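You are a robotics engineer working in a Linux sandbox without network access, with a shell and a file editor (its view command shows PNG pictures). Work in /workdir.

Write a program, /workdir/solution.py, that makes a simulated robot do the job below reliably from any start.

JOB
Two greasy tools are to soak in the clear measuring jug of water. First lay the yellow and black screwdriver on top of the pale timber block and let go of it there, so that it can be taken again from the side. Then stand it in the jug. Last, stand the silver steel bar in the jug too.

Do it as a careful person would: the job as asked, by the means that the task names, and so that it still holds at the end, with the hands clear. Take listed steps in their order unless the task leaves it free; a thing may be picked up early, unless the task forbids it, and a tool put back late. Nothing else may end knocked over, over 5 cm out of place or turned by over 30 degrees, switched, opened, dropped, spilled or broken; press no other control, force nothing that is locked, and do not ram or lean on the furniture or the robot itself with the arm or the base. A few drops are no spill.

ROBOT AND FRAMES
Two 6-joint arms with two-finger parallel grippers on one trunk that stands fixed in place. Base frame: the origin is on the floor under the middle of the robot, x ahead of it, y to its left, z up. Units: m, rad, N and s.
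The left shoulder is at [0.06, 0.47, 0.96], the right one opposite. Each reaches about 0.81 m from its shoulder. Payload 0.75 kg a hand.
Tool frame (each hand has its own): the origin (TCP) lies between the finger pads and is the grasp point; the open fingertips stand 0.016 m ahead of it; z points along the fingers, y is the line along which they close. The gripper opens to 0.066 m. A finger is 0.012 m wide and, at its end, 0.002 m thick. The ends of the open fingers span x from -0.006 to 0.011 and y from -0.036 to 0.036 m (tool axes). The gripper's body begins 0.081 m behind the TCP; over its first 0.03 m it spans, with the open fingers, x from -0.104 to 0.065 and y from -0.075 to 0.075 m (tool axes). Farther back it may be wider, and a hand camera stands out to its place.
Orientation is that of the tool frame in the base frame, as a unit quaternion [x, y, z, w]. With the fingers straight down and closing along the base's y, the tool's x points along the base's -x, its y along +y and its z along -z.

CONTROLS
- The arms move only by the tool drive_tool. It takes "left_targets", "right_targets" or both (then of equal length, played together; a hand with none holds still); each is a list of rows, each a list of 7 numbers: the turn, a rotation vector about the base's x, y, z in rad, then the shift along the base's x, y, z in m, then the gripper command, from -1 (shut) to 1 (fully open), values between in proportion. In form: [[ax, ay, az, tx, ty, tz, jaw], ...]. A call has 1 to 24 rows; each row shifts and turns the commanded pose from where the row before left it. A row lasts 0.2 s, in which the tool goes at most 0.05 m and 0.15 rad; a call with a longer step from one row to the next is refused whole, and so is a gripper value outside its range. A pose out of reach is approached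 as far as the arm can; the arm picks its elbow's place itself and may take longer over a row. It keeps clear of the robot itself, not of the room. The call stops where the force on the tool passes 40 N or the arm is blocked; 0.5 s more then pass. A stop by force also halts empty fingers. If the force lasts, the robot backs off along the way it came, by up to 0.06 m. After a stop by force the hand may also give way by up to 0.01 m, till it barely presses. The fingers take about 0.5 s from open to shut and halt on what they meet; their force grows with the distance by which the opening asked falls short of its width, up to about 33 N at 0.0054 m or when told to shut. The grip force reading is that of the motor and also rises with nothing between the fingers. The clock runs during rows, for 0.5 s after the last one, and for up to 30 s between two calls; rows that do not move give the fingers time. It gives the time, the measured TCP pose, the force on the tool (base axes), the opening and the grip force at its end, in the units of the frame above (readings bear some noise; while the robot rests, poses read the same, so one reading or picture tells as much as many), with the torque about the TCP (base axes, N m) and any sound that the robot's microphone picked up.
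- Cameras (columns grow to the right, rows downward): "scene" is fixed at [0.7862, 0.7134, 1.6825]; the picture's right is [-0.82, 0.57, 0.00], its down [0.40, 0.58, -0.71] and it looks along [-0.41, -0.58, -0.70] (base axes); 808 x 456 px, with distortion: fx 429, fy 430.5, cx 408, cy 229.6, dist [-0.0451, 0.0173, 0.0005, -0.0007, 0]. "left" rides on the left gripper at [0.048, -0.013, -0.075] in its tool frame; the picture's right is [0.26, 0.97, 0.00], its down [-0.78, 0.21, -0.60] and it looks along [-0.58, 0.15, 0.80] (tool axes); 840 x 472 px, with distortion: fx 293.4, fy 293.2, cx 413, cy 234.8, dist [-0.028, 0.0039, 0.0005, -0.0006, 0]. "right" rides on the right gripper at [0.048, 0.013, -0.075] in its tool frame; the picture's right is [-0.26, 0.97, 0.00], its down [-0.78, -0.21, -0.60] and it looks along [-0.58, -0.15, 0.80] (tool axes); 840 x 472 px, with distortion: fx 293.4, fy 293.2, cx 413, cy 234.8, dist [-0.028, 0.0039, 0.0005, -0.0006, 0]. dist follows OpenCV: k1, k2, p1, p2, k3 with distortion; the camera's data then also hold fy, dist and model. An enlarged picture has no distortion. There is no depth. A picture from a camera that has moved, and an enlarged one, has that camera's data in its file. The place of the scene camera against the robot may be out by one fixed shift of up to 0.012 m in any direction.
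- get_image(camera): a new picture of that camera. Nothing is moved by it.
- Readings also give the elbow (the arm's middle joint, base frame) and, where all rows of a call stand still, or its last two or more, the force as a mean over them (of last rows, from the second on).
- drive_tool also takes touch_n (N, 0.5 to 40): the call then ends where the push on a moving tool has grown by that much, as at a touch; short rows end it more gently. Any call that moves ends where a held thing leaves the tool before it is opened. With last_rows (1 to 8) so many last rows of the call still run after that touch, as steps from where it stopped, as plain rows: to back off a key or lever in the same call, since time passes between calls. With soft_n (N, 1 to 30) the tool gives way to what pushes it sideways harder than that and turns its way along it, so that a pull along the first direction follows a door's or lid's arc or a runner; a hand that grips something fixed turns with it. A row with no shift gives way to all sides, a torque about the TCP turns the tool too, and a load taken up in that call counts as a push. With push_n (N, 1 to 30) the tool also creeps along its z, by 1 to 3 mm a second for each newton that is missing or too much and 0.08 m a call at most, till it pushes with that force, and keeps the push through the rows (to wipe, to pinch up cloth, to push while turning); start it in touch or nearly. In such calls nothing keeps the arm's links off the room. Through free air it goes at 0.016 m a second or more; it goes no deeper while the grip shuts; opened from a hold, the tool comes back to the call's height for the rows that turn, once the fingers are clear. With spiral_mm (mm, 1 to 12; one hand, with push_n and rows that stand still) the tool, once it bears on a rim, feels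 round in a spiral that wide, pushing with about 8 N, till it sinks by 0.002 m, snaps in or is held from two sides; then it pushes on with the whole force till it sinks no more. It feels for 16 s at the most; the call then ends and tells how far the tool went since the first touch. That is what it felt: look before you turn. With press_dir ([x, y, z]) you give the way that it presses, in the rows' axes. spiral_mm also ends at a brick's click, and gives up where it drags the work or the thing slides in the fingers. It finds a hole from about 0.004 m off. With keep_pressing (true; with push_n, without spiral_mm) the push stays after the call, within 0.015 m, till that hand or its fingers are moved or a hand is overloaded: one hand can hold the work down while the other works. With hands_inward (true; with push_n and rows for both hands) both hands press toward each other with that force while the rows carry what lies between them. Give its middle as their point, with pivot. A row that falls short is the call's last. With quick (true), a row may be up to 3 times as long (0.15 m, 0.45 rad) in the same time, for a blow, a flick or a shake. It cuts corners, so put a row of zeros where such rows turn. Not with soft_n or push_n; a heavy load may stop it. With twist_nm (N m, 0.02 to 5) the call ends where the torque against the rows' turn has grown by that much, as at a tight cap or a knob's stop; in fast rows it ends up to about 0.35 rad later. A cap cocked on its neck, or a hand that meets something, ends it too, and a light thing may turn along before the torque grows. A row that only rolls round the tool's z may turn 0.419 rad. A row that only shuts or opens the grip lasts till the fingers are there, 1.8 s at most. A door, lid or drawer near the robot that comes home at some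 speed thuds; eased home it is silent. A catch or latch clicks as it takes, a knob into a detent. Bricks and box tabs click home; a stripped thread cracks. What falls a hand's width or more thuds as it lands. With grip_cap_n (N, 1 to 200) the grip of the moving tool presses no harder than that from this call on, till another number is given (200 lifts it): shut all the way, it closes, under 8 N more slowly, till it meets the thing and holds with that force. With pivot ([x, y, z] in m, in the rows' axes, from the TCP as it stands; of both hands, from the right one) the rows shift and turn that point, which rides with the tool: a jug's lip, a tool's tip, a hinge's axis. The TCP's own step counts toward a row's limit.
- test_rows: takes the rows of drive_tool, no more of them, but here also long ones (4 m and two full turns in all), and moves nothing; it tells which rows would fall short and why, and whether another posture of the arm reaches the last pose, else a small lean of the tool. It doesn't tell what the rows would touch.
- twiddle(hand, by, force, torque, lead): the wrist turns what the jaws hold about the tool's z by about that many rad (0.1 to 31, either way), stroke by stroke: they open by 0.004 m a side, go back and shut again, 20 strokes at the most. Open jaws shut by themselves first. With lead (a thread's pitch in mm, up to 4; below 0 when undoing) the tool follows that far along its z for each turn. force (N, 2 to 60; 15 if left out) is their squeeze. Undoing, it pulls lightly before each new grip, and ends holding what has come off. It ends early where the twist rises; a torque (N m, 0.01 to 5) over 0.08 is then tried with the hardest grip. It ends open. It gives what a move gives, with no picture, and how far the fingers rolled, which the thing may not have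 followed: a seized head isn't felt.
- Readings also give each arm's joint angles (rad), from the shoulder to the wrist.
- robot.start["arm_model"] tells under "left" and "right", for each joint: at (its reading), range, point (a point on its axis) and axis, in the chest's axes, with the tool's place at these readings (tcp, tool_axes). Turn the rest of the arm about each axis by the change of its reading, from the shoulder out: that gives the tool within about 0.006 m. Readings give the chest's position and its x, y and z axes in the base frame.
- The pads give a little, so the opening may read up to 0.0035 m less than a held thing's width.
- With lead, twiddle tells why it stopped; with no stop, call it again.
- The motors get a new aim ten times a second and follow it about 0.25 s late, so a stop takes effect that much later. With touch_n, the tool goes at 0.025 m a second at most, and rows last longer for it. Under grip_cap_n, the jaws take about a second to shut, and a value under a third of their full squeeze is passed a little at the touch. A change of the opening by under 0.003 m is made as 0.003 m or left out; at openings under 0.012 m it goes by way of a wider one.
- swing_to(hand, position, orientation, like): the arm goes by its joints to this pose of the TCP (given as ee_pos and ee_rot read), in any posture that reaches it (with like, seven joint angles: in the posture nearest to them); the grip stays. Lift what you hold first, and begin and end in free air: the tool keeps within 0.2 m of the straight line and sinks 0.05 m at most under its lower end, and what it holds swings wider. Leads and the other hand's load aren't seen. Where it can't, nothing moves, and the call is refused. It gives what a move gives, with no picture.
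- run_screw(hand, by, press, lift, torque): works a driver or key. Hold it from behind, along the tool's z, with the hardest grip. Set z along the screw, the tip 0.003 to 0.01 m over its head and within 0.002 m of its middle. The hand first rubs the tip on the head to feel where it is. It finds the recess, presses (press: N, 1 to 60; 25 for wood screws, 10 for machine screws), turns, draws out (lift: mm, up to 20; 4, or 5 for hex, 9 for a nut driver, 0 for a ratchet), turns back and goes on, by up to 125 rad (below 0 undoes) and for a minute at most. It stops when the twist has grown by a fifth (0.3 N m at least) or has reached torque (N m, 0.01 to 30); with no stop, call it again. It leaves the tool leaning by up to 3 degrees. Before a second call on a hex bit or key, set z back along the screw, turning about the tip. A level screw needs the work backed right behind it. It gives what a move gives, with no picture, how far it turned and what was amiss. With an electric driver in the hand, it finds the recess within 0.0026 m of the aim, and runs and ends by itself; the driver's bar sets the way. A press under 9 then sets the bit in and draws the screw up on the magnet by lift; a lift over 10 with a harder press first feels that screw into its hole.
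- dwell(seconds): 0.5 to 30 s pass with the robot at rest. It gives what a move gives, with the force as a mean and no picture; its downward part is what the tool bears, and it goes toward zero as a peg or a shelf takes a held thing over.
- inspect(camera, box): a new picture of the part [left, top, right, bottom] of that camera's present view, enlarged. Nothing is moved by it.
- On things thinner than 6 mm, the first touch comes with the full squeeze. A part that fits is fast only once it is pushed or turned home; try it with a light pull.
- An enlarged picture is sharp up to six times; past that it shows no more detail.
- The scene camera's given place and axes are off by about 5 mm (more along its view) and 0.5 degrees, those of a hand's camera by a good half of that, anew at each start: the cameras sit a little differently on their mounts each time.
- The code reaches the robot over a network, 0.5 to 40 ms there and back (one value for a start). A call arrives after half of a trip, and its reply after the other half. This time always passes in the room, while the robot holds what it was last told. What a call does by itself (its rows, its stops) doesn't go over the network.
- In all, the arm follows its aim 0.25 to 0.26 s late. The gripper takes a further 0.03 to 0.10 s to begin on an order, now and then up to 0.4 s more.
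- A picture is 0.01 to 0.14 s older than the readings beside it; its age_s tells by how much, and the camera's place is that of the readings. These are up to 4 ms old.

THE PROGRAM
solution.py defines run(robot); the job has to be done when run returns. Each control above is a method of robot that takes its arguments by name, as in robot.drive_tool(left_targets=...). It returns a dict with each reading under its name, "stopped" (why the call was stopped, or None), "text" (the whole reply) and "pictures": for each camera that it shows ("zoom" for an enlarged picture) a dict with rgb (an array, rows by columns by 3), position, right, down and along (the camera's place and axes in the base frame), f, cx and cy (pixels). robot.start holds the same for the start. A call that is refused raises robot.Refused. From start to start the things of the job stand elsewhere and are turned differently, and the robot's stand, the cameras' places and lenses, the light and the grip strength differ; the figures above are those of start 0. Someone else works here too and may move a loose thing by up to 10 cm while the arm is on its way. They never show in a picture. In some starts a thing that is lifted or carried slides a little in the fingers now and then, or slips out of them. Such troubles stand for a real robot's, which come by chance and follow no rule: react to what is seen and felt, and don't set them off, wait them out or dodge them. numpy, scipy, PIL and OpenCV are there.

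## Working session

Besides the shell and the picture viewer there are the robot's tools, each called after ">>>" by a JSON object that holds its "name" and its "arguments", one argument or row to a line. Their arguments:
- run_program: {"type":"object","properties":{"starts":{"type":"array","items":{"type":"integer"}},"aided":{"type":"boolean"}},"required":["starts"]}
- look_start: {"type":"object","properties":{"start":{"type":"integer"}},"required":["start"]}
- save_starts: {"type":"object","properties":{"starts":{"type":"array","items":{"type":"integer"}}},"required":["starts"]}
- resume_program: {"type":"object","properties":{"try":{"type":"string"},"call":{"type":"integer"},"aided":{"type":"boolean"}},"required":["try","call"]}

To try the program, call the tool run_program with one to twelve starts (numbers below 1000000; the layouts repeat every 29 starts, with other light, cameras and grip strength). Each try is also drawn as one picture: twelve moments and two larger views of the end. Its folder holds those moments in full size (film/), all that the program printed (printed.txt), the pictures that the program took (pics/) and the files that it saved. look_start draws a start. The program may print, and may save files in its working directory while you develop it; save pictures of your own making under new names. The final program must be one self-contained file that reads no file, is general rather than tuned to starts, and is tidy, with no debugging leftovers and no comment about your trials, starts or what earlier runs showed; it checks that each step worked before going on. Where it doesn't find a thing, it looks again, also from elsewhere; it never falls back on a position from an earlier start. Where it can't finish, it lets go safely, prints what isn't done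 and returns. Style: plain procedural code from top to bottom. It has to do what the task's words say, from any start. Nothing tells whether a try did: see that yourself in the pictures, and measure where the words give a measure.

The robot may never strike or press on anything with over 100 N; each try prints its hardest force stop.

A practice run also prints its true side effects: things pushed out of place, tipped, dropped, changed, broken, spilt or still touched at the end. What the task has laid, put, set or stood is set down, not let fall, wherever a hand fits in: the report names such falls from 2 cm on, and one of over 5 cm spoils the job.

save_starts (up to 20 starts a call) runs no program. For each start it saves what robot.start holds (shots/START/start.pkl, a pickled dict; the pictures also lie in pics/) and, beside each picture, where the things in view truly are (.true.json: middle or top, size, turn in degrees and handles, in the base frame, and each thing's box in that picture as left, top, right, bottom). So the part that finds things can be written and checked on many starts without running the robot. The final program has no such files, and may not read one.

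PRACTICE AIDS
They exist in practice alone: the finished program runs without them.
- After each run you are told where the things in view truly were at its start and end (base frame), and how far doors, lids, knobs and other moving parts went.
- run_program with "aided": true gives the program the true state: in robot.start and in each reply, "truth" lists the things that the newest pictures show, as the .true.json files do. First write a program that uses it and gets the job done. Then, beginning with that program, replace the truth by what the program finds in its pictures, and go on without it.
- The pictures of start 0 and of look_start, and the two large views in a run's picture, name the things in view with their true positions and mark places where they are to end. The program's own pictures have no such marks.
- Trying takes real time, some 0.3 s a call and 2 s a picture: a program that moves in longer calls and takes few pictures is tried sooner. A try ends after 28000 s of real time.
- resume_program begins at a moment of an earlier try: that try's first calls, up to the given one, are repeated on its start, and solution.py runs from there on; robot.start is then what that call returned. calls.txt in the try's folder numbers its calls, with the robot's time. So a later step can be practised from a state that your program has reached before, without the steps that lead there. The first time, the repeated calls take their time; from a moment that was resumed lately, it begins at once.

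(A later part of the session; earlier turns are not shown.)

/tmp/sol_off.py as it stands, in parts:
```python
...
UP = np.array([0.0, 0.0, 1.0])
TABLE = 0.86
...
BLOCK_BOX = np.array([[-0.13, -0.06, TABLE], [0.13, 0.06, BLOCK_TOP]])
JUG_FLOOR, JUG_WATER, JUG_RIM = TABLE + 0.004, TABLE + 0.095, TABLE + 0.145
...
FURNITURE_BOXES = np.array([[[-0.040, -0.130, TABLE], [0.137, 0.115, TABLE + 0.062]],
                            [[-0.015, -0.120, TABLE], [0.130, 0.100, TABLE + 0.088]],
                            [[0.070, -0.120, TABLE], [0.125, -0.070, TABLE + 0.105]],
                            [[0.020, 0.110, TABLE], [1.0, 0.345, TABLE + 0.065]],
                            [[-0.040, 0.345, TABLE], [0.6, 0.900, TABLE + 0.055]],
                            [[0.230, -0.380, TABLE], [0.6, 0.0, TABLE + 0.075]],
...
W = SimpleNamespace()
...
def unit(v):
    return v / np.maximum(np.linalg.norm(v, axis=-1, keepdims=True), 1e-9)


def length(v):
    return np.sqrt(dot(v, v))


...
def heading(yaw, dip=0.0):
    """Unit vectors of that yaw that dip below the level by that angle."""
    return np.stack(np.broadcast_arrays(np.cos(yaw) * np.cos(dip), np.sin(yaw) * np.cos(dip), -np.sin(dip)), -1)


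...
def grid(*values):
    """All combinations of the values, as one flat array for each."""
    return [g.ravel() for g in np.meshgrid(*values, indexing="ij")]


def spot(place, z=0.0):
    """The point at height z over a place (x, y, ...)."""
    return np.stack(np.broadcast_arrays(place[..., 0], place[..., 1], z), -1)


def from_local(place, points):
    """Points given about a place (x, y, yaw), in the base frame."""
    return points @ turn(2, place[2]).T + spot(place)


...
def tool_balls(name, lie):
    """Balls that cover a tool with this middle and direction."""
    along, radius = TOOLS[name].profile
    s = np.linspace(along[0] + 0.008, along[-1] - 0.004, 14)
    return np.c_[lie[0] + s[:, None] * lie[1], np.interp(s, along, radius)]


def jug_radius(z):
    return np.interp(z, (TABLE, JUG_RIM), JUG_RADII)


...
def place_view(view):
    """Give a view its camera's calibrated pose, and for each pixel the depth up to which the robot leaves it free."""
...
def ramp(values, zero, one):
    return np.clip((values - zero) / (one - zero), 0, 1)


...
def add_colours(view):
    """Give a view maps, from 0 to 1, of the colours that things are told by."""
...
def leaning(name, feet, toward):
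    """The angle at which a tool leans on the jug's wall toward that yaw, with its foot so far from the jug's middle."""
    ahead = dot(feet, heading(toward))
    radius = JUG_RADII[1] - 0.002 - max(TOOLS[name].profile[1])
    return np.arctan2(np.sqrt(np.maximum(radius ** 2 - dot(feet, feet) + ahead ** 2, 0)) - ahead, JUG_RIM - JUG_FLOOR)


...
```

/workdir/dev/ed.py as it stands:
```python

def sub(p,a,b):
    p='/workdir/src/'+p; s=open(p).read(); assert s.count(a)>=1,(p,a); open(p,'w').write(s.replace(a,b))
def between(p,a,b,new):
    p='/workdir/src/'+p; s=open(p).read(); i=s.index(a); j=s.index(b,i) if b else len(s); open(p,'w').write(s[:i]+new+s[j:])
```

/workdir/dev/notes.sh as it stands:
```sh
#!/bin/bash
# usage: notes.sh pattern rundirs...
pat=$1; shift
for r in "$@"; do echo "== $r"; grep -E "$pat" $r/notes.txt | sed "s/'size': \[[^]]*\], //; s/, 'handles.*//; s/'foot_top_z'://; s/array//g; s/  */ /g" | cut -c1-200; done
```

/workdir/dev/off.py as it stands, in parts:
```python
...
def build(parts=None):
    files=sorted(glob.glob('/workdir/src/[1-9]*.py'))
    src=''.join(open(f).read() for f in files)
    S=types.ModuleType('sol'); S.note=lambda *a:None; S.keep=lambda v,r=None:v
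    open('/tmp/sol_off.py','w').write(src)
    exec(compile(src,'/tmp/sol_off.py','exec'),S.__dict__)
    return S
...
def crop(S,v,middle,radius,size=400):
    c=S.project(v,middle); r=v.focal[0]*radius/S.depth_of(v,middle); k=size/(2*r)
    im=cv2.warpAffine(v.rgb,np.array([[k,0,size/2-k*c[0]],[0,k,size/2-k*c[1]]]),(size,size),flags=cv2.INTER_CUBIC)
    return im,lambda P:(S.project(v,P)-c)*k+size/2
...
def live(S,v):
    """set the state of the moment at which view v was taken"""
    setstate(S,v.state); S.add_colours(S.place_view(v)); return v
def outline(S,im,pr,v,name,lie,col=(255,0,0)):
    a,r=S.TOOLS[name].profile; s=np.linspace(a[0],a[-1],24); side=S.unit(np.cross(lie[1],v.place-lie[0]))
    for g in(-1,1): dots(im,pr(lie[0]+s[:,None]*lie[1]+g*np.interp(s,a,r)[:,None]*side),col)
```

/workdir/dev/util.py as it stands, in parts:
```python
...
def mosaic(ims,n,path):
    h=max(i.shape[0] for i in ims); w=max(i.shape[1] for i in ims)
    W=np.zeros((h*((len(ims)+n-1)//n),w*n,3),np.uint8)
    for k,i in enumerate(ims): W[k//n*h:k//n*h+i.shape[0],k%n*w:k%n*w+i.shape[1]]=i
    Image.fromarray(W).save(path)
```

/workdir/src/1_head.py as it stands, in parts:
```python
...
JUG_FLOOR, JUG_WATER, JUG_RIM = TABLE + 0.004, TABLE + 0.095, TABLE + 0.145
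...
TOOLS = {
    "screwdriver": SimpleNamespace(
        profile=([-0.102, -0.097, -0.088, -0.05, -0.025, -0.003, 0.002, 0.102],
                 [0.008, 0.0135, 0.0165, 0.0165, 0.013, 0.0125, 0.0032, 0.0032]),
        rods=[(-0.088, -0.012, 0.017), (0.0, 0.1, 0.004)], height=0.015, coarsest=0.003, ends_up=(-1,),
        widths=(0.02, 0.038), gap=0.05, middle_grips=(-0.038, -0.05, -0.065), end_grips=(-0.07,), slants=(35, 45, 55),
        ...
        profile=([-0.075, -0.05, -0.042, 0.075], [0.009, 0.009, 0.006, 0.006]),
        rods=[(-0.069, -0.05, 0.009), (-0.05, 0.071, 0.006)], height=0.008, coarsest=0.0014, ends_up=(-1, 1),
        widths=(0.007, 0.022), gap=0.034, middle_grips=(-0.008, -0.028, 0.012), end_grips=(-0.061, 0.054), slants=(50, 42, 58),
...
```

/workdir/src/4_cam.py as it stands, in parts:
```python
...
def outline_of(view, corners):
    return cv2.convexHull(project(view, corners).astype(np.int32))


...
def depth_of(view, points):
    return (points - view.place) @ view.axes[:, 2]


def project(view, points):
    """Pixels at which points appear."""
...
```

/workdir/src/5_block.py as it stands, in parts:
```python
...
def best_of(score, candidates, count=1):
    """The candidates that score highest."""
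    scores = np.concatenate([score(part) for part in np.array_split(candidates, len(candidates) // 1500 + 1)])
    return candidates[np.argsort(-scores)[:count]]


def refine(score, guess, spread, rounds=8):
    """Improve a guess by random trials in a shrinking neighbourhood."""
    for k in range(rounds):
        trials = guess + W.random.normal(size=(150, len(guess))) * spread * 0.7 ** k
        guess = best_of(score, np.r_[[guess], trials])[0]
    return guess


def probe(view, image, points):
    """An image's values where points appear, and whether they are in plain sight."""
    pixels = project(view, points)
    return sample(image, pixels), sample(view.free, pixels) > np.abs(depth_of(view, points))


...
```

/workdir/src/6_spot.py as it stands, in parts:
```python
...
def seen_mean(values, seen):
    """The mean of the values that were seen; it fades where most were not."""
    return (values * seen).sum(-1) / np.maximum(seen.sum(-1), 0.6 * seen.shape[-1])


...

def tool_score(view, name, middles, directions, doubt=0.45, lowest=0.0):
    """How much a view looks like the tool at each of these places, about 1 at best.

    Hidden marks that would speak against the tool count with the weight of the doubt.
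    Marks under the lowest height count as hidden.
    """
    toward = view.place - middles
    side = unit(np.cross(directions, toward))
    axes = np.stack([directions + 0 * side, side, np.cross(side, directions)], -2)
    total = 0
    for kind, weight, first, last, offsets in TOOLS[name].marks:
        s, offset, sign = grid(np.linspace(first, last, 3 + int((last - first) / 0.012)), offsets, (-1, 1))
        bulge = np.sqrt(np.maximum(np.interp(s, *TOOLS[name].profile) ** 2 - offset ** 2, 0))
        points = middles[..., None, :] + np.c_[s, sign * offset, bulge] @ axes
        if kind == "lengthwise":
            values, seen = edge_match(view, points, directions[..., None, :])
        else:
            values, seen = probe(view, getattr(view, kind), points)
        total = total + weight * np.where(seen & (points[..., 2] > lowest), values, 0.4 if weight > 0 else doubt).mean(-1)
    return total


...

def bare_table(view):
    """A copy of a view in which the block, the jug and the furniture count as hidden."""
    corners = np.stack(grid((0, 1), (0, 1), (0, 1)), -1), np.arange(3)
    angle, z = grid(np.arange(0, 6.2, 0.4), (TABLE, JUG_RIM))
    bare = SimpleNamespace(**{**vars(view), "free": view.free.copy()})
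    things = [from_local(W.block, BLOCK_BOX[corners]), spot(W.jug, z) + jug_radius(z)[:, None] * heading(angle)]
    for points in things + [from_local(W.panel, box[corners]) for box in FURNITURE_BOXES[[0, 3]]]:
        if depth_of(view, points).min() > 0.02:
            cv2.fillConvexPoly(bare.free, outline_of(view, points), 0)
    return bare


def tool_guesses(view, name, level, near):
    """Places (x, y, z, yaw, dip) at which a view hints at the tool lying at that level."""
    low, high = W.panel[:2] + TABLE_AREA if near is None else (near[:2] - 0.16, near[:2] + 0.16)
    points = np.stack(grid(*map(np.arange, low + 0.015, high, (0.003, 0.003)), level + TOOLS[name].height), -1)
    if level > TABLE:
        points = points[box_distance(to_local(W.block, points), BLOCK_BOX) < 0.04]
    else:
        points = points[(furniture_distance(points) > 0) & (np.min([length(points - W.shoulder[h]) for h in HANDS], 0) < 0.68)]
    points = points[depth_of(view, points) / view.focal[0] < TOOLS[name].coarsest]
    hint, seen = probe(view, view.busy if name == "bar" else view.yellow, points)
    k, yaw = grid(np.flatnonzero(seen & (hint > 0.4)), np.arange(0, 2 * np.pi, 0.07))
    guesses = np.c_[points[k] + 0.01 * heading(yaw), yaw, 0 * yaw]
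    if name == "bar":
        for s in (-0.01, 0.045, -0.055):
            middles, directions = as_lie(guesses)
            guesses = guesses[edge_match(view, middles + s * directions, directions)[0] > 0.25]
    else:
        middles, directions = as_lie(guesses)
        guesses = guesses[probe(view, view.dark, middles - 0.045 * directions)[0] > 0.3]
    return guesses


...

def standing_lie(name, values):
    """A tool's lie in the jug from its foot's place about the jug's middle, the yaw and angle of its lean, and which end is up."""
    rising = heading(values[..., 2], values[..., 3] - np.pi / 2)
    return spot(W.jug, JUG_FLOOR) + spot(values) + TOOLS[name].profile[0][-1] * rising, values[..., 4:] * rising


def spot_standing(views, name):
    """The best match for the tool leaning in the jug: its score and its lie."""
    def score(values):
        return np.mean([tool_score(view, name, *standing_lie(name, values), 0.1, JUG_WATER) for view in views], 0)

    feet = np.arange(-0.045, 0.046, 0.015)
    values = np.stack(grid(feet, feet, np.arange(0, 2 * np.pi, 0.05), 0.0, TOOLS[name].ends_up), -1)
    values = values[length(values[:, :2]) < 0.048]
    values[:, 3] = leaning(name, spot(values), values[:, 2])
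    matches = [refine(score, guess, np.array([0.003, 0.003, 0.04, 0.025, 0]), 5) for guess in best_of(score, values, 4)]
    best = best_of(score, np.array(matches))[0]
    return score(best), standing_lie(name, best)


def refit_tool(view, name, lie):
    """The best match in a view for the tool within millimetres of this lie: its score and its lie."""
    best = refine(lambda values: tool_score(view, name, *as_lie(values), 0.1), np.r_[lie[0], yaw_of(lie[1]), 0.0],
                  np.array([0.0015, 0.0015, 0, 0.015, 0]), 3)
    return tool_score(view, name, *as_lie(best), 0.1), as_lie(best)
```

View /workdir/pics/a.png

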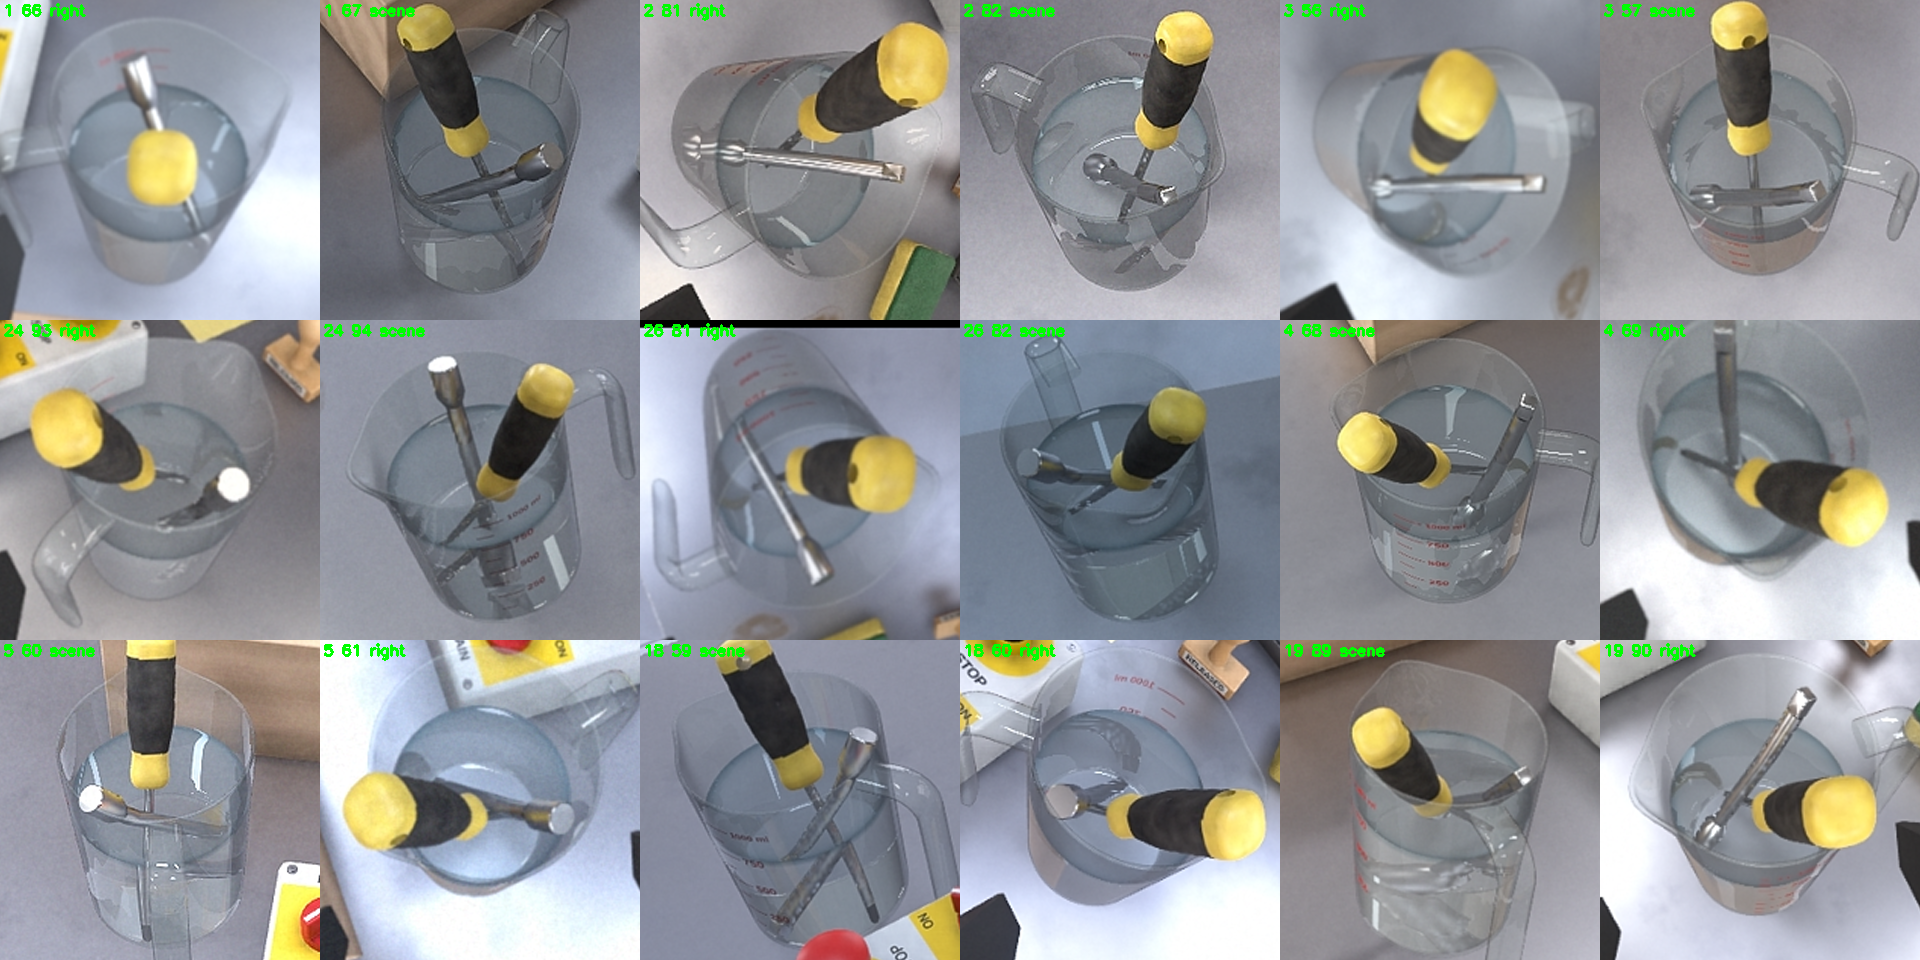

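```bash
cd /workdir/dev && cat > /tmp/e1.py <<'EOF'
from ed import *
between('6_spot.py','def tool_score(','    toward = view.place - middles','''def through_water(view, points):
    """Where points in the jug seem to be when they are seen through the water's surface."""
    steep = unit(view.place - points)[..., 2:]
    return points + np.maximum(JUG_WATER - points[..., 2:], 0) * (1 - steep / np.sqrt(0.77 + steep ** 2)) * UP


def tool_score(view, name, middles, directions, doubt=0.45, wet=False):
    """How much a view looks like the tool at each of these places, about 1 at best.

    Hidden marks that would speak against the tool count with the weight of the doubt.
    """
''')
sub('6_spot.py','''        if kind == "lengthwise":
            values, seen = edge''','''        if wet:
            points = through_water(view, points)
        if kind == "lengthwise":
            values, seen = edge''')
sub('6_spot.py','seen & (points[..., 2] > lowest)','seen')
between('6_spot.py','def bare_table(','def tool_guesses','''def without(view, things):
    """A copy of a view in which these things, each given by its corners, count as hidden."""
    rest = SimpleNamespace(**{**vars(view), "free": view.free.copy()})
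    for corners in things:
        if depth_of(view, corners).min() > 0.02:
            cv2.fillConvexPoly(rest.free, outline_of(view, corners), 0)
    return rest


def bare_table(view):
    """A view without the block, the jug and the furniture."""
    corners = np.stack(grid((0, 1), (0, 1), (0, 1)), -1), np.arange(3)
    angle, z = grid(np.arange(0, 6.2, 0.4), (TABLE, JUG_RIM))
    things = [from_local(W.block, BLOCK_BOX[corners]), spot(W.jug, z) + jug_radius(z)[:, None] * heading(angle)]
    return without(view, things + [from_local(W.panel, box[corners]) for box in FURNITURE_BOXES[[0, 3]]])


''')
between('6_spot.py','def spot_standing(','    feet = np.arange','''def spot_standing(views, name):
    """The best match for the tool leaning in the jug: its score and its lie."""
    if name == "bar":
        handle = tool_balls("screwdriver", spot_standing(views, "screwdriver")[1])[:7]
        ring = heading(np.arange(0, 6.2, 0.52))
        views = [without(view, [handle[:, None, :3] + (handle[:, None, 3:] + 0.005) * ring @ view.axes.T]) for view in views]

    def score(values):
        return np.mean([tool_score(view, name, *standing_lie(name, values), wet=True) for view in views], 0)

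''')
sub('4_cam.py','project(view, corners).astype(np.int32))','project(view, corners).reshape(-1, 2).astype(np.int32))')
EOF
python /tmp/e1.py 2>&1 || PYTHONPATH=. python /tmp/e1.py
cat > t_stand.py <<'EOF'
from off import *
S=build(); W=S.W
ims=[]
for run in sys.argv[1:]:
  run=os.path.basename(run); vs=views(run)
  for tag in ("standing screwdriver","standing bar"):
    g=[v for v in vs if v.tag==tag][:2]
    if len(g)<2: continue
    for v in g: live(S,v)
    t=time.time()
    r={n:S.spot_standing(g,n) for n in S.TOOLS}
    print(run,tag,{n:round(float(x[0]),2) for n,x in r.items()},[round(float(S.tool_score(v,'bar',*r['bar'][1],wet=True)),2) for v in g],'%.1fs'%(time.time()-t))
    for v in g:
        im,pr=crop(S,v,S.spot(W.jug,.95),.1,240)
        for n in r: outline(S,im,lambda P:pr(S.through_water(v,P)),v,n,r[n][1],(255,0,0) if n=='bar' else (0,255,0))
        cv2.putText(im,'%s %.2f'%(run[9:],r['bar'][0]),(3,15),0,.5,(0,255,0),2); ims.append(im)
mosaic(ims,8,'/workdir/pics/a.png')
EOF
rm -f ../pics/a.png; python t_stand.py ../runs/013_start{1,2,3,24,26} ../runs/014_start{4,5,18,19,27}
```

```text
Traceback (most recent call last):
  File "/tmp/e1.py", line 1, in <module>
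    from ed import *
ModuleNotFoundError: No module named 'ed'
013_start1 standing screwdriver {'screwdriver': 0.61, 'bar': 0.35} [0.4, 0.3] 3.3s
013_start1 standing bar {'screwdriver': 0.51, 'bar': 0.42} [0.1, 0.52] 3.3s
013_start2 standing screwdriver {'screwdriver': 0.64, 'bar': 0.25} [0.35, 0.14] 3.4s
013_start2 standing bar {'screwdriver': 0.8, 'bar': 0.38} [0.44, 0.31] 3.4s
013_start3 standing screwdriver {'screwdriver': 0.79, 'bar': 0.25} [0.16, 0.2] 3.3s
013_start3 standing bar {'screwdriver': 0.62, 'bar': 0.51} [0.69, 0.32] 3.9s
013_start24 standing screwdriver {'screwdriver': 0.66, 'bar': 0.26} [0.16, 0.2] 3.7s
013_start24 standing bar {'screwdriver': 0.64, 'bar': 0.32} [0.2, 0.47] 3.6s
013_start26 standing screwdriver {'screwdriver': 0.66, 'bar': 0.21} [0.22, 0.14] 3.4s
013_start26 standing bar {'screwdriver': 0.64, 'bar': 0.5} [0.7, 0.34] 3.4s
014_start4 standing screwdriver {'screwdriver': 0.67, 'bar': 0.34} [0.3, 0.41] 3.9s
014_start4 standing bar {'screwdriver': 0.61, 'bar': 0.28} [0.27, 0.29] 3.4s
014_start5 standing screwdriver {'screwdriver': 0.89, 'bar': 0.46} [0.35, 0.56] 3.4s
014_start5 standing bar {'screwdriver': 0.83, 'bar': 0.43} [0.37, 0.49] 3.4s
014_start18 standing screwdriver {'screwdriver': 0.85, 'bar': 0.25} [0.14, 0.37] 3.7s
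014_start18 standing bar {'screwdriver': 0.77, 'bar': 0.3} [0.31, 0.28] 3.6s
014_start19 standing screwdriver {'screwdriver': 0.58, 'bar': 0.24} [0.34, 0.11] 3.5s
014_start19 standing bar {'screwdriver': 0.55, 'bar': 0.41} [0.43, 0.37] 3.6s
014_start27 standing screwdriver {'screwdriver': 0.73, 'bar': 0.25} [0.19, 0.3] 3.9s
014_start27 standing bar {'screwdriver': 0.73, 'bar': 0.22} [0.44, 0.01] 3.6s
```

View /workdir/pics/a.png

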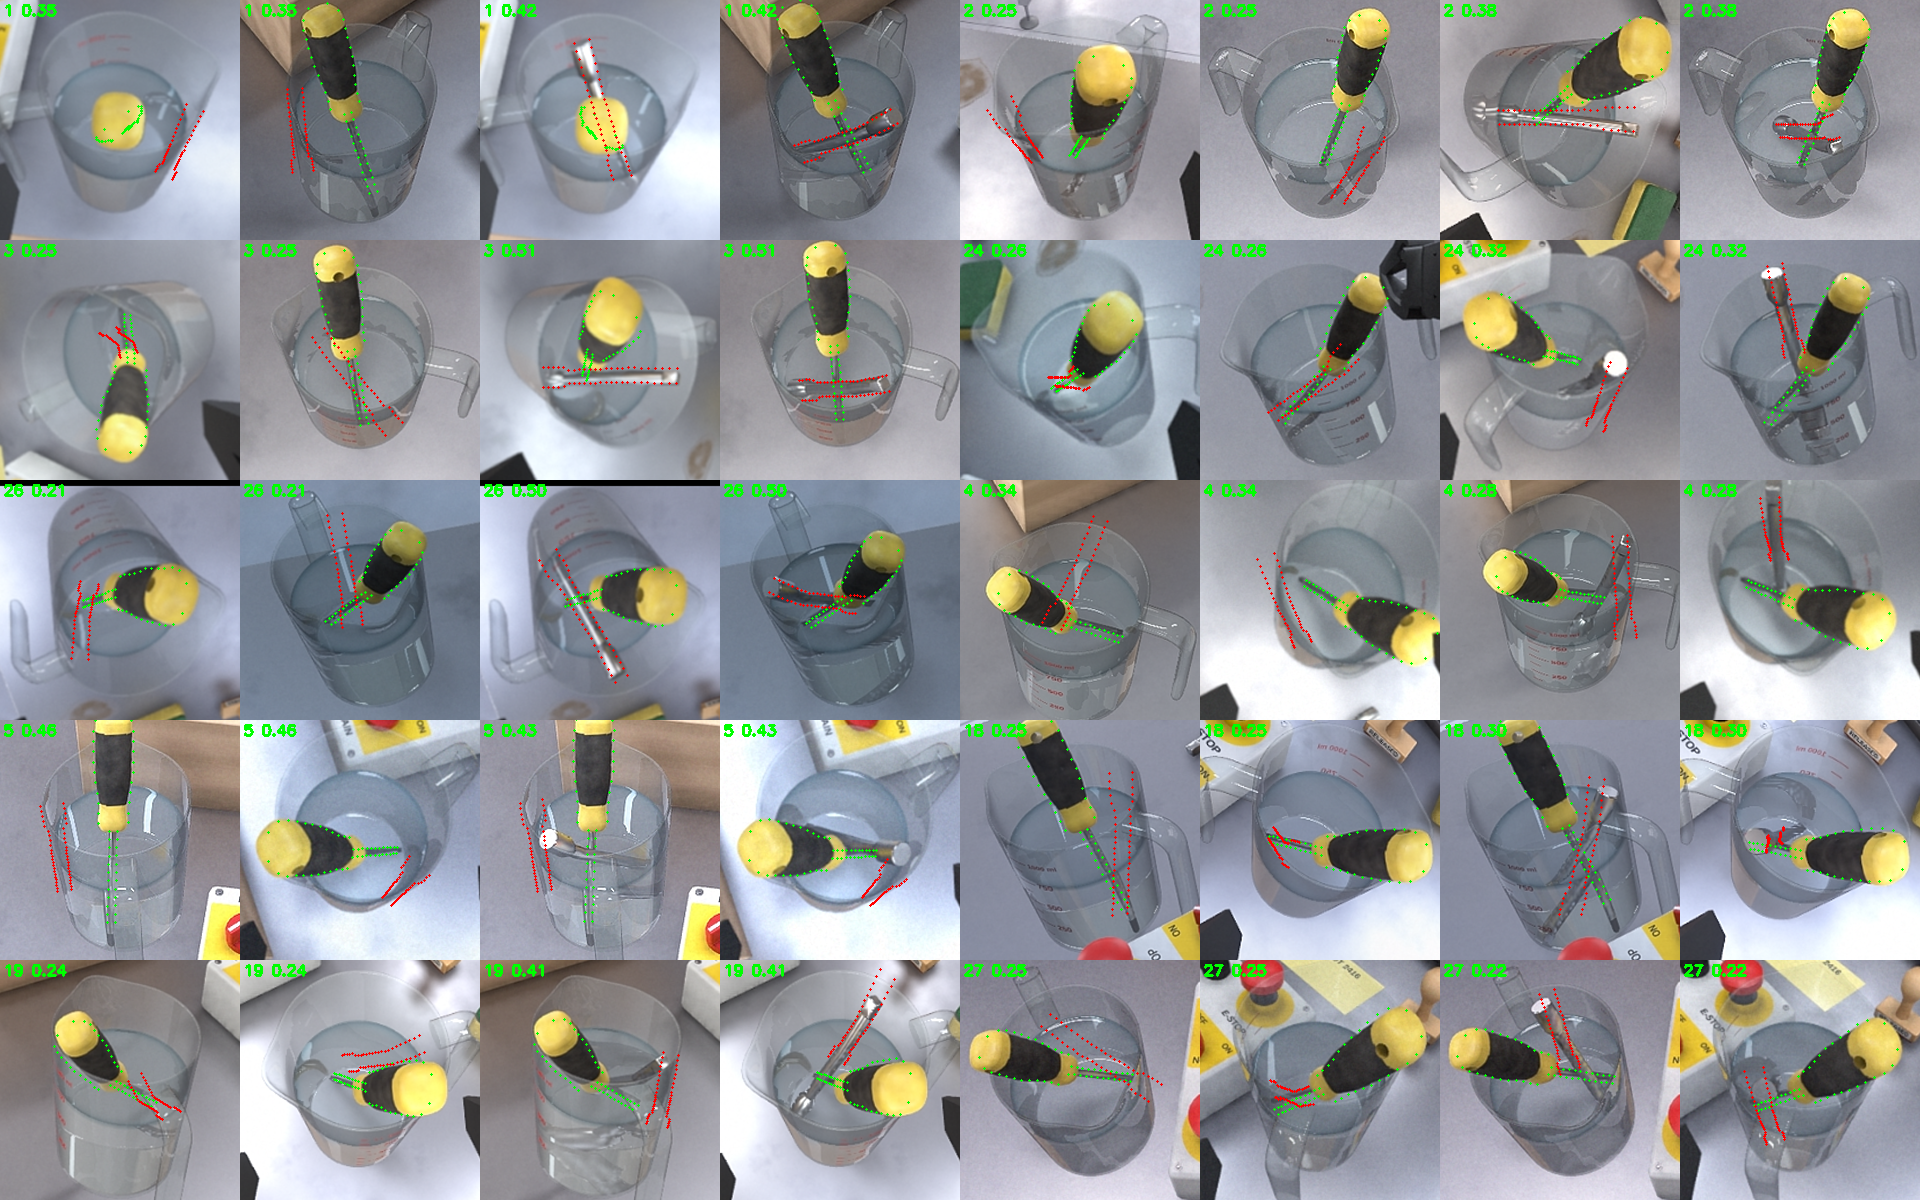

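```bash
cd /workdir/dev && cat > /tmp/e2.py <<'EOF'
from ed import *
between('6_spot.py','def standing_lie(','def refit_tool','''def standing_lie(name, values):
    """A tool's lie in the jug from its foot's place about the jug's middle, and the yaw and angle of its lean."""
    rising = heading(values[..., 2], values[..., 3] - np.pi / 2)
    return spot(W.jug, JUG_FLOOR) + spot(values) + TOOLS[name].profile[0][-1] * rising, -rising


def standing_guesses(name):
    """The ways for a tool to lean in the jug, as values for standing_lie."""
    feet = np.arange(-0.045, 0.046, 0.015)
    values = np.stack(grid(feet, feet, np.arange(0, 2 * np.pi, 0.05), 0.0), -1)
    values[:, 3] = leaning(name, spot(values), values[:, 2])
    return values[length(values[:, :2]) < 0.048]


def screwdriver_in_jug(views):
    """The best match for the screwdriver leaning in the jug: its score and its lie."""
    def score(values):
        return np.mean([tool_score(view, "screwdriver", *standing_lie("screwdriver", values), wet=True) for view in views], 0)

    guesses = best_of(score, standing_guesses("screwdriver"), 4)
    best = best_of(score, np.array([refine(score, guess, np.array([0.003, 0.003, 0.04, 0.025]), 5) for guess in guesses]))[0]
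    return score(best), standing_lie("screwdriver", best)


def bar_in_jug(before, after, screwdriver_lies):
    """The best match for the bar's upper part among what is new in the jug, the screwdriver aside: its score and its lie."""
    ring = heading(np.arange(0, 6.2, 0.52)) @ after.axes.T
    handles = [tool_balls("screwdriver", lie)[:7, None] for lie in screwdriver_lies]
    after = without(after, [balls[..., :3] + (balls[..., 3:] + 0.004) * ring for balls in handles])
    middles, directions = standing_lie("bar", standing_guesses("bar"))
    side = unit(np.cross(directions, after.place - middles))
    s, offset = grid(np.linspace(-0.072, -0.02, 14), np.linspace(-0.004, 0.004, 5))
    points = through_water(after, middles[:, None] + np.c_[s, offset] @ np.stack([directions, side], 1))
    (old, was_seen), (new, seen) = probe(before, before.light, points), probe(after, after.light, points)
    change = np.log((new.mean(-1) + 0.1) / (old.mean(-1) + 0.1))
    scores = seen_mean(ramp(np.abs(change - np.median(change)), 0.06, 0.16), seen & was_seen)
    return scores.max(), (middles[scores.argmax()], directions[scores.argmax()])


''')
sub('1_head.py',' ends_up=(-1,),','')
sub('1_head.py',' ends_up=(-1, 1),','')
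EOF
PYTHONPATH=. python /tmp/e2.py
cat > t_stand.py <<'EOF'
from off import *
S=build(); W=S.W
ims=[]
for run in sys.argv[1:]:
  run=os.path.basename(run); vs=views(run)
  a=[v for v in vs if v.tag=="standing screwdriver"][:2]; b=[v for v in vs if v.tag=="standing bar"][:2]
  if len(b)<2: continue
  for v in a: live(S,v)
  sa=S.screwdriver_in_jug(a)
  for v in b: live(S,v)
  sb=S.screwdriver_in_jug(b)
  A,B=[[v for v in g if v.camera=='scene'][0] for g in (a,b)]
  r=S.bar_in_jug(A,B,[sa[1],sb[1]])
  e=[v for v in vs if v.tag=="survey" and v.camera=='scene'][-1]; S.add_colours(S.place_view(e))
  e2=[v for v in vs if v.tag=="survey"][-1]; S.add_colours(S.place_view(e2))
  n=S.bar_in_jug(e,A,[sa[1]])
  print(run,'driver %.2f %.2f empty %.2f bar %.2f  nobar %.2f'%(sa[0],sb[0],S.screwdriver_in_jug([e,e2])[0],r[0],n[0]))
  for v,x in ((A,n),(B,r)):
        im,pr=crop(S,v,S.spot(W.jug,.95),.1,240)
        outline(S,im,lambda P:pr(S.through_water(v,P)),v,'bar',x[1])
        cv2.putText(im,'%s %.2f'%(run[9:],x[0]),(3,15),0,.5,(0,255,0),2); ims.append(im)
mosaic(ims,8,'/workdir/pics/a.png')
EOF
rm -f ../pics/a.png; python t_stand.py ../runs/013_start{1,2,3,24,26} ../runs/014_start{4,5,18,19,27}; grep -n "def probe" -A25 ../src/5_block.py
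```

```text
013_start1 driver 0.62 0.51 empty 0.30 bar 1.00  nobar 0.85
013_start2 driver 0.64 0.80 empty 0.28 bar 1.00  nobar 0.90
013_start3 driver 0.79 0.62 empty 0.30 bar 1.00  nobar 1.00
013_start24 driver 0.66 0.65 empty 0.29 bar 0.94  nobar 0.59
013_start26 driver 0.65 0.64 empty 0.32 bar 0.99  nobar 0.77
014_start4 driver 0.67 0.61 empty 0.31 bar 0.97  nobar 0.87
014_start5 driver 0.89 0.83 empty 0.28 bar 0.81  nobar 0.35
014_start18 driver 0.85 0.77 empty 0.25 bar 0.72  nobar 0.61
014_start19 driver 0.58 0.55 empty 0.35 bar 0.97  nobar 0.51
014_start27 driver 0.74 0.73 empty 0.33 bar 0.98  nobar 1.00
20:def probe(view, image, points):
21-    """An image's values where points appear, and whether they are in plain sight."""
22-    pixels = project(view, points)
23-    return sample(image, pixels), sample(view.free, pixels) > np.abs(depth_of(view, points))
24-
25-
26-def edge_match(view, points, directions):
27-    """How well, from -1 to 1, the edges at points run in those directions, and whether the points are in plain sight."""
28-    field, seen = probe(view, view.edges, points)
29-    x, y = np.moveaxis(unit(project(view, points + 0.001 * directions) - project(view, points)), -1, 0)
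30-    return field[..., 0] * (x * x - y * y) + field[..., 1] * 2 * x * y, seen
31-
32-
33-def placed(places, points):
34-    """Points given about each of many places (x, y, yaw), in the base frame."""
35-    return points @ inverse(turn(2, places[..., 2])) + spot(places)[..., None, :]
36-
37-
38-# ---------------------------------------------------------------- the block, and calibration on it
39-
40-
41-def block_outline(view, places, count):
42-    """Points on the block's edges, the edges' directions, outward normals and whether they are on its outline."""
43-    middle, half = BLOCK_BOX.mean(0), np.ptp(BLOCK_BOX, axis=0) / 2 - BLOCK_BEVEL
44-    axis, first, second, along = grid(range(3), (-1, 1), (-1, 1), np.linspace(-1, 1, 2 * count + 1)[1::2])
45-    sides = np.eye(3)[(axis + 1) % 3] * first[:, None], np.eye(3)[(axis + 2) % 3] * second[:, None]
```

```bash
cd /workdir/dev && cat > /tmp/e3.py <<'EOF'
from ed import *
between('6_spot.py','    handles = [tool_balls','    middles, directions = standing_lie("bar"','''    halves = np.concatenate([tool_balls("screwdriver", lie) for lie in screwdriver_lies]).reshape(-1, 7, 1, 4)
    after = without(after, through_water(after, halves[..., :3]) + (halves[..., 3:] + 0.007) * ring)
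''')
EOF
PYTHONPATH=. python /tmp/e3.py; rm -f ../pics/a.png; python t_stand.py ../runs/013_start{1,2,3,24,26} ../runs/014_start{4,5,18,19,27}
```

```text
013_start1 driver 0.62 0.51 empty 0.30 bar 1.00  nobar 0.14
013_start2 driver 0.64 0.80 empty 0.28 bar 1.00  nobar 0.48
013_start3 driver 0.79 0.62 empty 0.30 bar 1.00  nobar 0.31
013_start24 driver 0.66 0.65 empty 0.29 bar 0.94  nobar 0.12
013_start26 driver 0.65 0.64 empty 0.32 bar 0.99  nobar 0.16
014_start4 driver 0.67 0.61 empty 0.31 bar 0.96  nobar 0.80
014_start5 driver 0.89 0.83 empty 0.28 bar 0.81  nobar 0.34
014_start18 driver 0.85 0.77 empty 0.25 bar 0.72  nobar 0.17
014_start19 driver 0.58 0.55 empty 0.35 bar 0.97  nobar 0.12
014_start27 driver 0.74 0.73 empty 0.33 bar 0.81  nobar 1.00
```

View /workdir/pics/a.png

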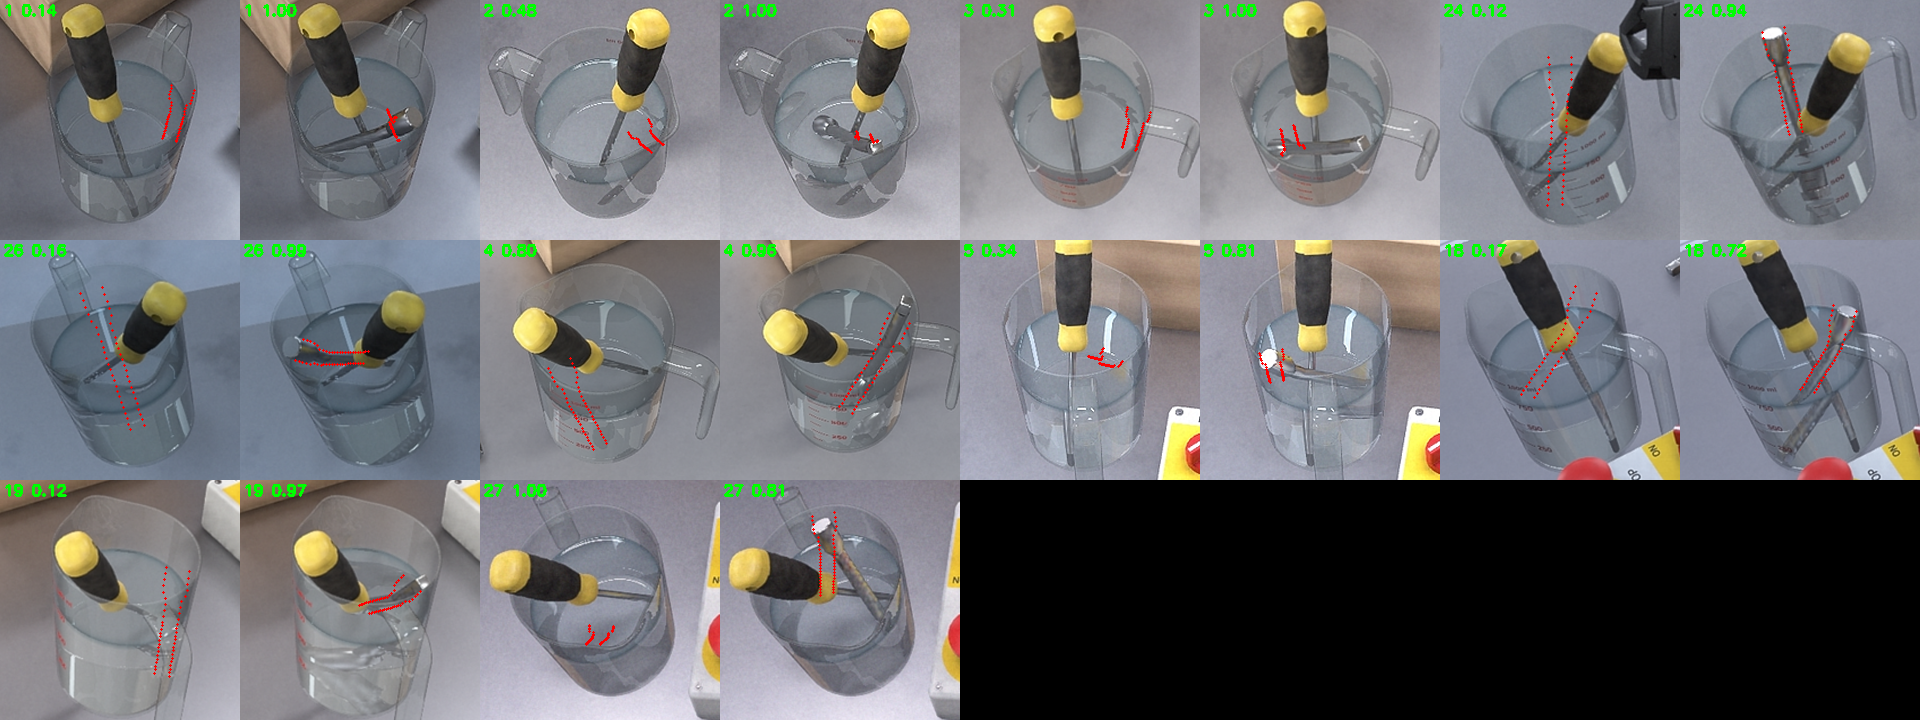

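```bash
cd /workdir && dev/notes.sh 'pregrasp' runs/01[34]_* | awk '/==/{printf "\n%s ",$2; next}{for(i=1;i<=NF;i++) if($i=="ERR") e=$(i+1)" "$(i+2)" "$(i+3); printf "%s%s:%s(%s) ",substr($3,1,1),$4,$6,e}' | tr -d '[]' | cut -c1-420; echo; dev/notes.sh 'close' runs/01[34]_* | awk '/==/{printf "\n%s ",$2; next}{printf "%s:%s ",substr($3,1,1),$6}'; cat dev/t_plan.py
```

```text
runs/013_start1 s#17:0.85(-2.3 0.2 0.) s#30:0.43(-1.5 -5.4 0.) b#45:0.52( 1.2 0.8) 
runs/013_start14 s#17:0.81(-0.2 2.1 0.) s#30:0.50(-5.6 -1.3 0.) s#34:0.88(-1.9 0.7 0.) s#41:0.87(-3.1 -0.9 0.) b#56:0.75(-2.8 -1.5 -1.) b#63:0.68( 1.1 0.8) 
runs/013_start2 s#17:0.80(-1.9 -3.4 0.) s#35:0.63(-4.6 3.7 0.) b#55:0.80( 0.6 1.1) 
runs/013_start24 s#17:0.70(-3.2 -0.3 0.) s#49:0.78( 0.3 -1.8) s#62:0.74(-1.3 2.3 0.) b#77:0.53(-11.1 -0.4 -1.) 
runs/013_start26 s#17:0.78( 5.5 -2.3) s#21:0.84( 3.5 -1.7) s#34:0.82(-6.3 -2.3 0.) b#49:0.73(-2.6 -0.9 -1.) b#65:0.76(-9. 4.9 -1.) 
runs/013_start3 s#17:0.77(-0.6 -1.1 0.) s#30:0.81(-0.5 -0.2 0.) b#45:0.72( 0.5 1.1) 
runs/014_start14 s#17:0.80(-0.3 2.9 0.) s#18:0.79(-0.8 3.4 0.) s#30:0.86(-2.7 -1.9 0.) s#31:0.81(-3.7 -1.3 0.) b#45:0.71( 6.6 2.8) b#46:0.59( 0.7 -0.1) b#49:0.68( 7.3 3.2) b#50:0.00( 29.5 -61.1) b#53:0.79( 0.9 0.6) b#54:0.78(-0.3 1. -1.) 
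runs/014_start18 s#17:0.21(-61.5 -5.1 0.) s#20:0.86( 2. -1.2) s#21:0.84( 1.7 -1.6) s#33:0.90(-0. -2. 0.) s#34:0.84( 0.3 -1.9) b#48:0.60(-1.9 -0.1 -1.) b#49:0.60( 2.5 0.2) 
runs/014_start19 s#26:0.81( 2.6 -2.1) s#27:0.77( 2.6 -3.3) s#39:0.84(-0. -2.3 0.) s#40:0.79(-0.5 -1.1 0.) b#54:0.70(-7.6 -1. -1.) b#55:0.80(-6.4 -0.2 -1.) 
runs/014_start27 s#17:0.80(-6.7 3.7 0.) s#18:0.73(-5.4 0.6 0.) s#21:0.80(-5.6 4.8 0.) s#22:0.78(-6.3 4.9 0.) s#34:0.61(-5.8 -4.2 0.) s#35:0.48(-6. -3.6 0.) b#49:0.89( 3.3 3.3) b#50:0.85( 3.2 4.3) b#62:0.68( 0.5 -4.) b#63:0.56( 0.8 -5.3) 
runs/014_start4 s#17:0.80(0.9 5.4 0.) s#18:0.75(-1.3 3. 0.) s#30:0.79( 1.1 -0.4) s#31:0.76( 1.4 -0.4) s#37:0.65( 1. -0.4) s#38:0.63(0.1 1.9 0.) b#52:0.69( 0.9 2.5) b#53:0.73( 3.7 2.2) 
runs/014_start5 s#17:0.78(-5.7 1.5 0.) s#18:0.75(-6.7 1.2 0.) s#30:0.47(-0.3 -7.9 0.) s#31:0.26(-0.6 -7.7 0.) s#34:0.79( 1.2 -1.8) s#35:0.76( 0.3 -2.2) b#49:0.92(-1.9 1.2 -1.) b#50:0.82(-0.1 0.7 -1.) 


runs/013_start1 s:0.94 s:0.85 b:0.92 
runs/013_start14 s:0.98 s:0.98 s:0.98 s:0.98 b:1.12 b:1.15 
runs/013_start2 s:0.99 s:0.98 b:1.10 
runs/013_start24 s:0.95 s:0.70 s:0.90 s:0.95 b:1.12 
runs/013_start26 s:0.98 s:0.76 s:0.88 b:0.99 b:0.98 
runs/013_start3 s:0.77 s:0.90 b:0.92 
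runs/014_start14 s:0.97 s:0.97 b:1.16 b:1.18 b:1.17 
runs/014_start18 s:0.91 s:1.01 s:0.89 b:1.20 
runs/014_start19 s:0.88 s:0.97 b:1.10 
runs/014_start27 s:0.97 s:0.96 s:0.91 b:1.12 b:0.89 
runs/014_start4 s:0.95 s:0.90 s:0.89 b:1.06 
runs/014_start5 s:0.92 s:0.91 s:0.90 b:1.09 from off import *
from types import SimpleNamespace as NS
from scipy.spatial.transform import Rotation as Ro
S=build(); W=S.W
def setq(h,q):
    p,R,_=S.forward(h,q); W.reading[h+'_ee_pos']=p; W.reading[h+'_ee_rot']=Ro.from_matrix(R).as_quat()
PAN={}
def world(i):
    s,T=load(i); S.take_stock(NS(start=s)) if hasattr(S,'take_stock') else S.begin(NS(start=s)); W.reading=dict(s)
    if i+29<40: T={**load(i+29)[1],**T}
    g=lambda n:[t for k,t in T.items() if n in k]
    W.block=place(g('timber')[0]); W.jug=place(g('jug')[0]); W.jug[:2]-=.0155*S.heading(W.jug[2])[:2]
    W.panel=np.array([.632,.186,0])
    for n,o in(('start b',(0,.084)),('main sw',(.006,-.094)),('jog',(0,0))):
        if g(n): W.panel=np.r_[np.array(g(n)[0]['centre'][:2])-o,0]
    for h in S.HANDS:
        y=.25*np.sign(W.shoulder[h][1]); setq(h,S.joints_for(h,W.shoulder[h]+.24*S.heading(y)+.2*S.UP,S.facing(y,1.3,0.)))
    lie=lambda n,z:(S.spot(place(g(n)[0]),z),S.heading(place(g(n)[0])[2])) if g(n) else None
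    return lie('screwd',.875),lie('bar',.868)
def desc(g): return '%s %.1f s%.0f a%.0f x%+d'%(g.hand[0],g.cost,-1000*g.held[1][0]@g.held[1][1],np.degrees(np.arccos(abs(g.held[1][1][2]))),np.sign(g.held[1][0][0]))
if __name__=='__main__':
  for i in eval(sys.argv[1]):
    sd,bar=world(i); t=time.time(); b=S.yaw_of(S.spot(W.jug)-W.shoulder['right']); o='%2d r%.2f'%(i,S.length(W.jug[:2]-W.shoulder['right'][:2]))
    ch=lambda p:'%.1f to%4.0f sl%.0f dr%.0f sw%.0f po%.0f q3 %.2f'%(p.cost,np.degrees((W.choice[0]-b+np.pi)%(2*np.pi)-np.pi),np.degrees(W.choice[3]),W.choice[4]*1000,np.degrees(W.choice[5]),np.degrees(W.choice[6]),p.approach[:,2].min())
    g=S.plan_top_grasp('screwdriver',sd); l=S.plan_laying(g.hand,g.held,S.block_lies('screwdriver')); o+=' top '+desc(g)+' lay %.1f %3.0f %.0fs'%(l.cost,np.degrees(S.yaw_of(l.lie[1])-W.block[2])%180,time.time()-t)
    g=S.plan_side_grasp('screwdriver',l.lie); p=S.plan_standing(g.hand,g.held); o+=' | '+desc(g)+' '+ch(p); W.tools['screwdriver']=p.lie
    if bar: g=S.plan_side_grasp('bar',bar); t1=time.time(); p=S.plan_standing(g.hand,g.held); o+=' | '+desc(g)+' '+ch(p)+' %.0fs'%(time.time()-t1)
    print(o,'%.0fs'%(time.time()-t),flush=True)
```

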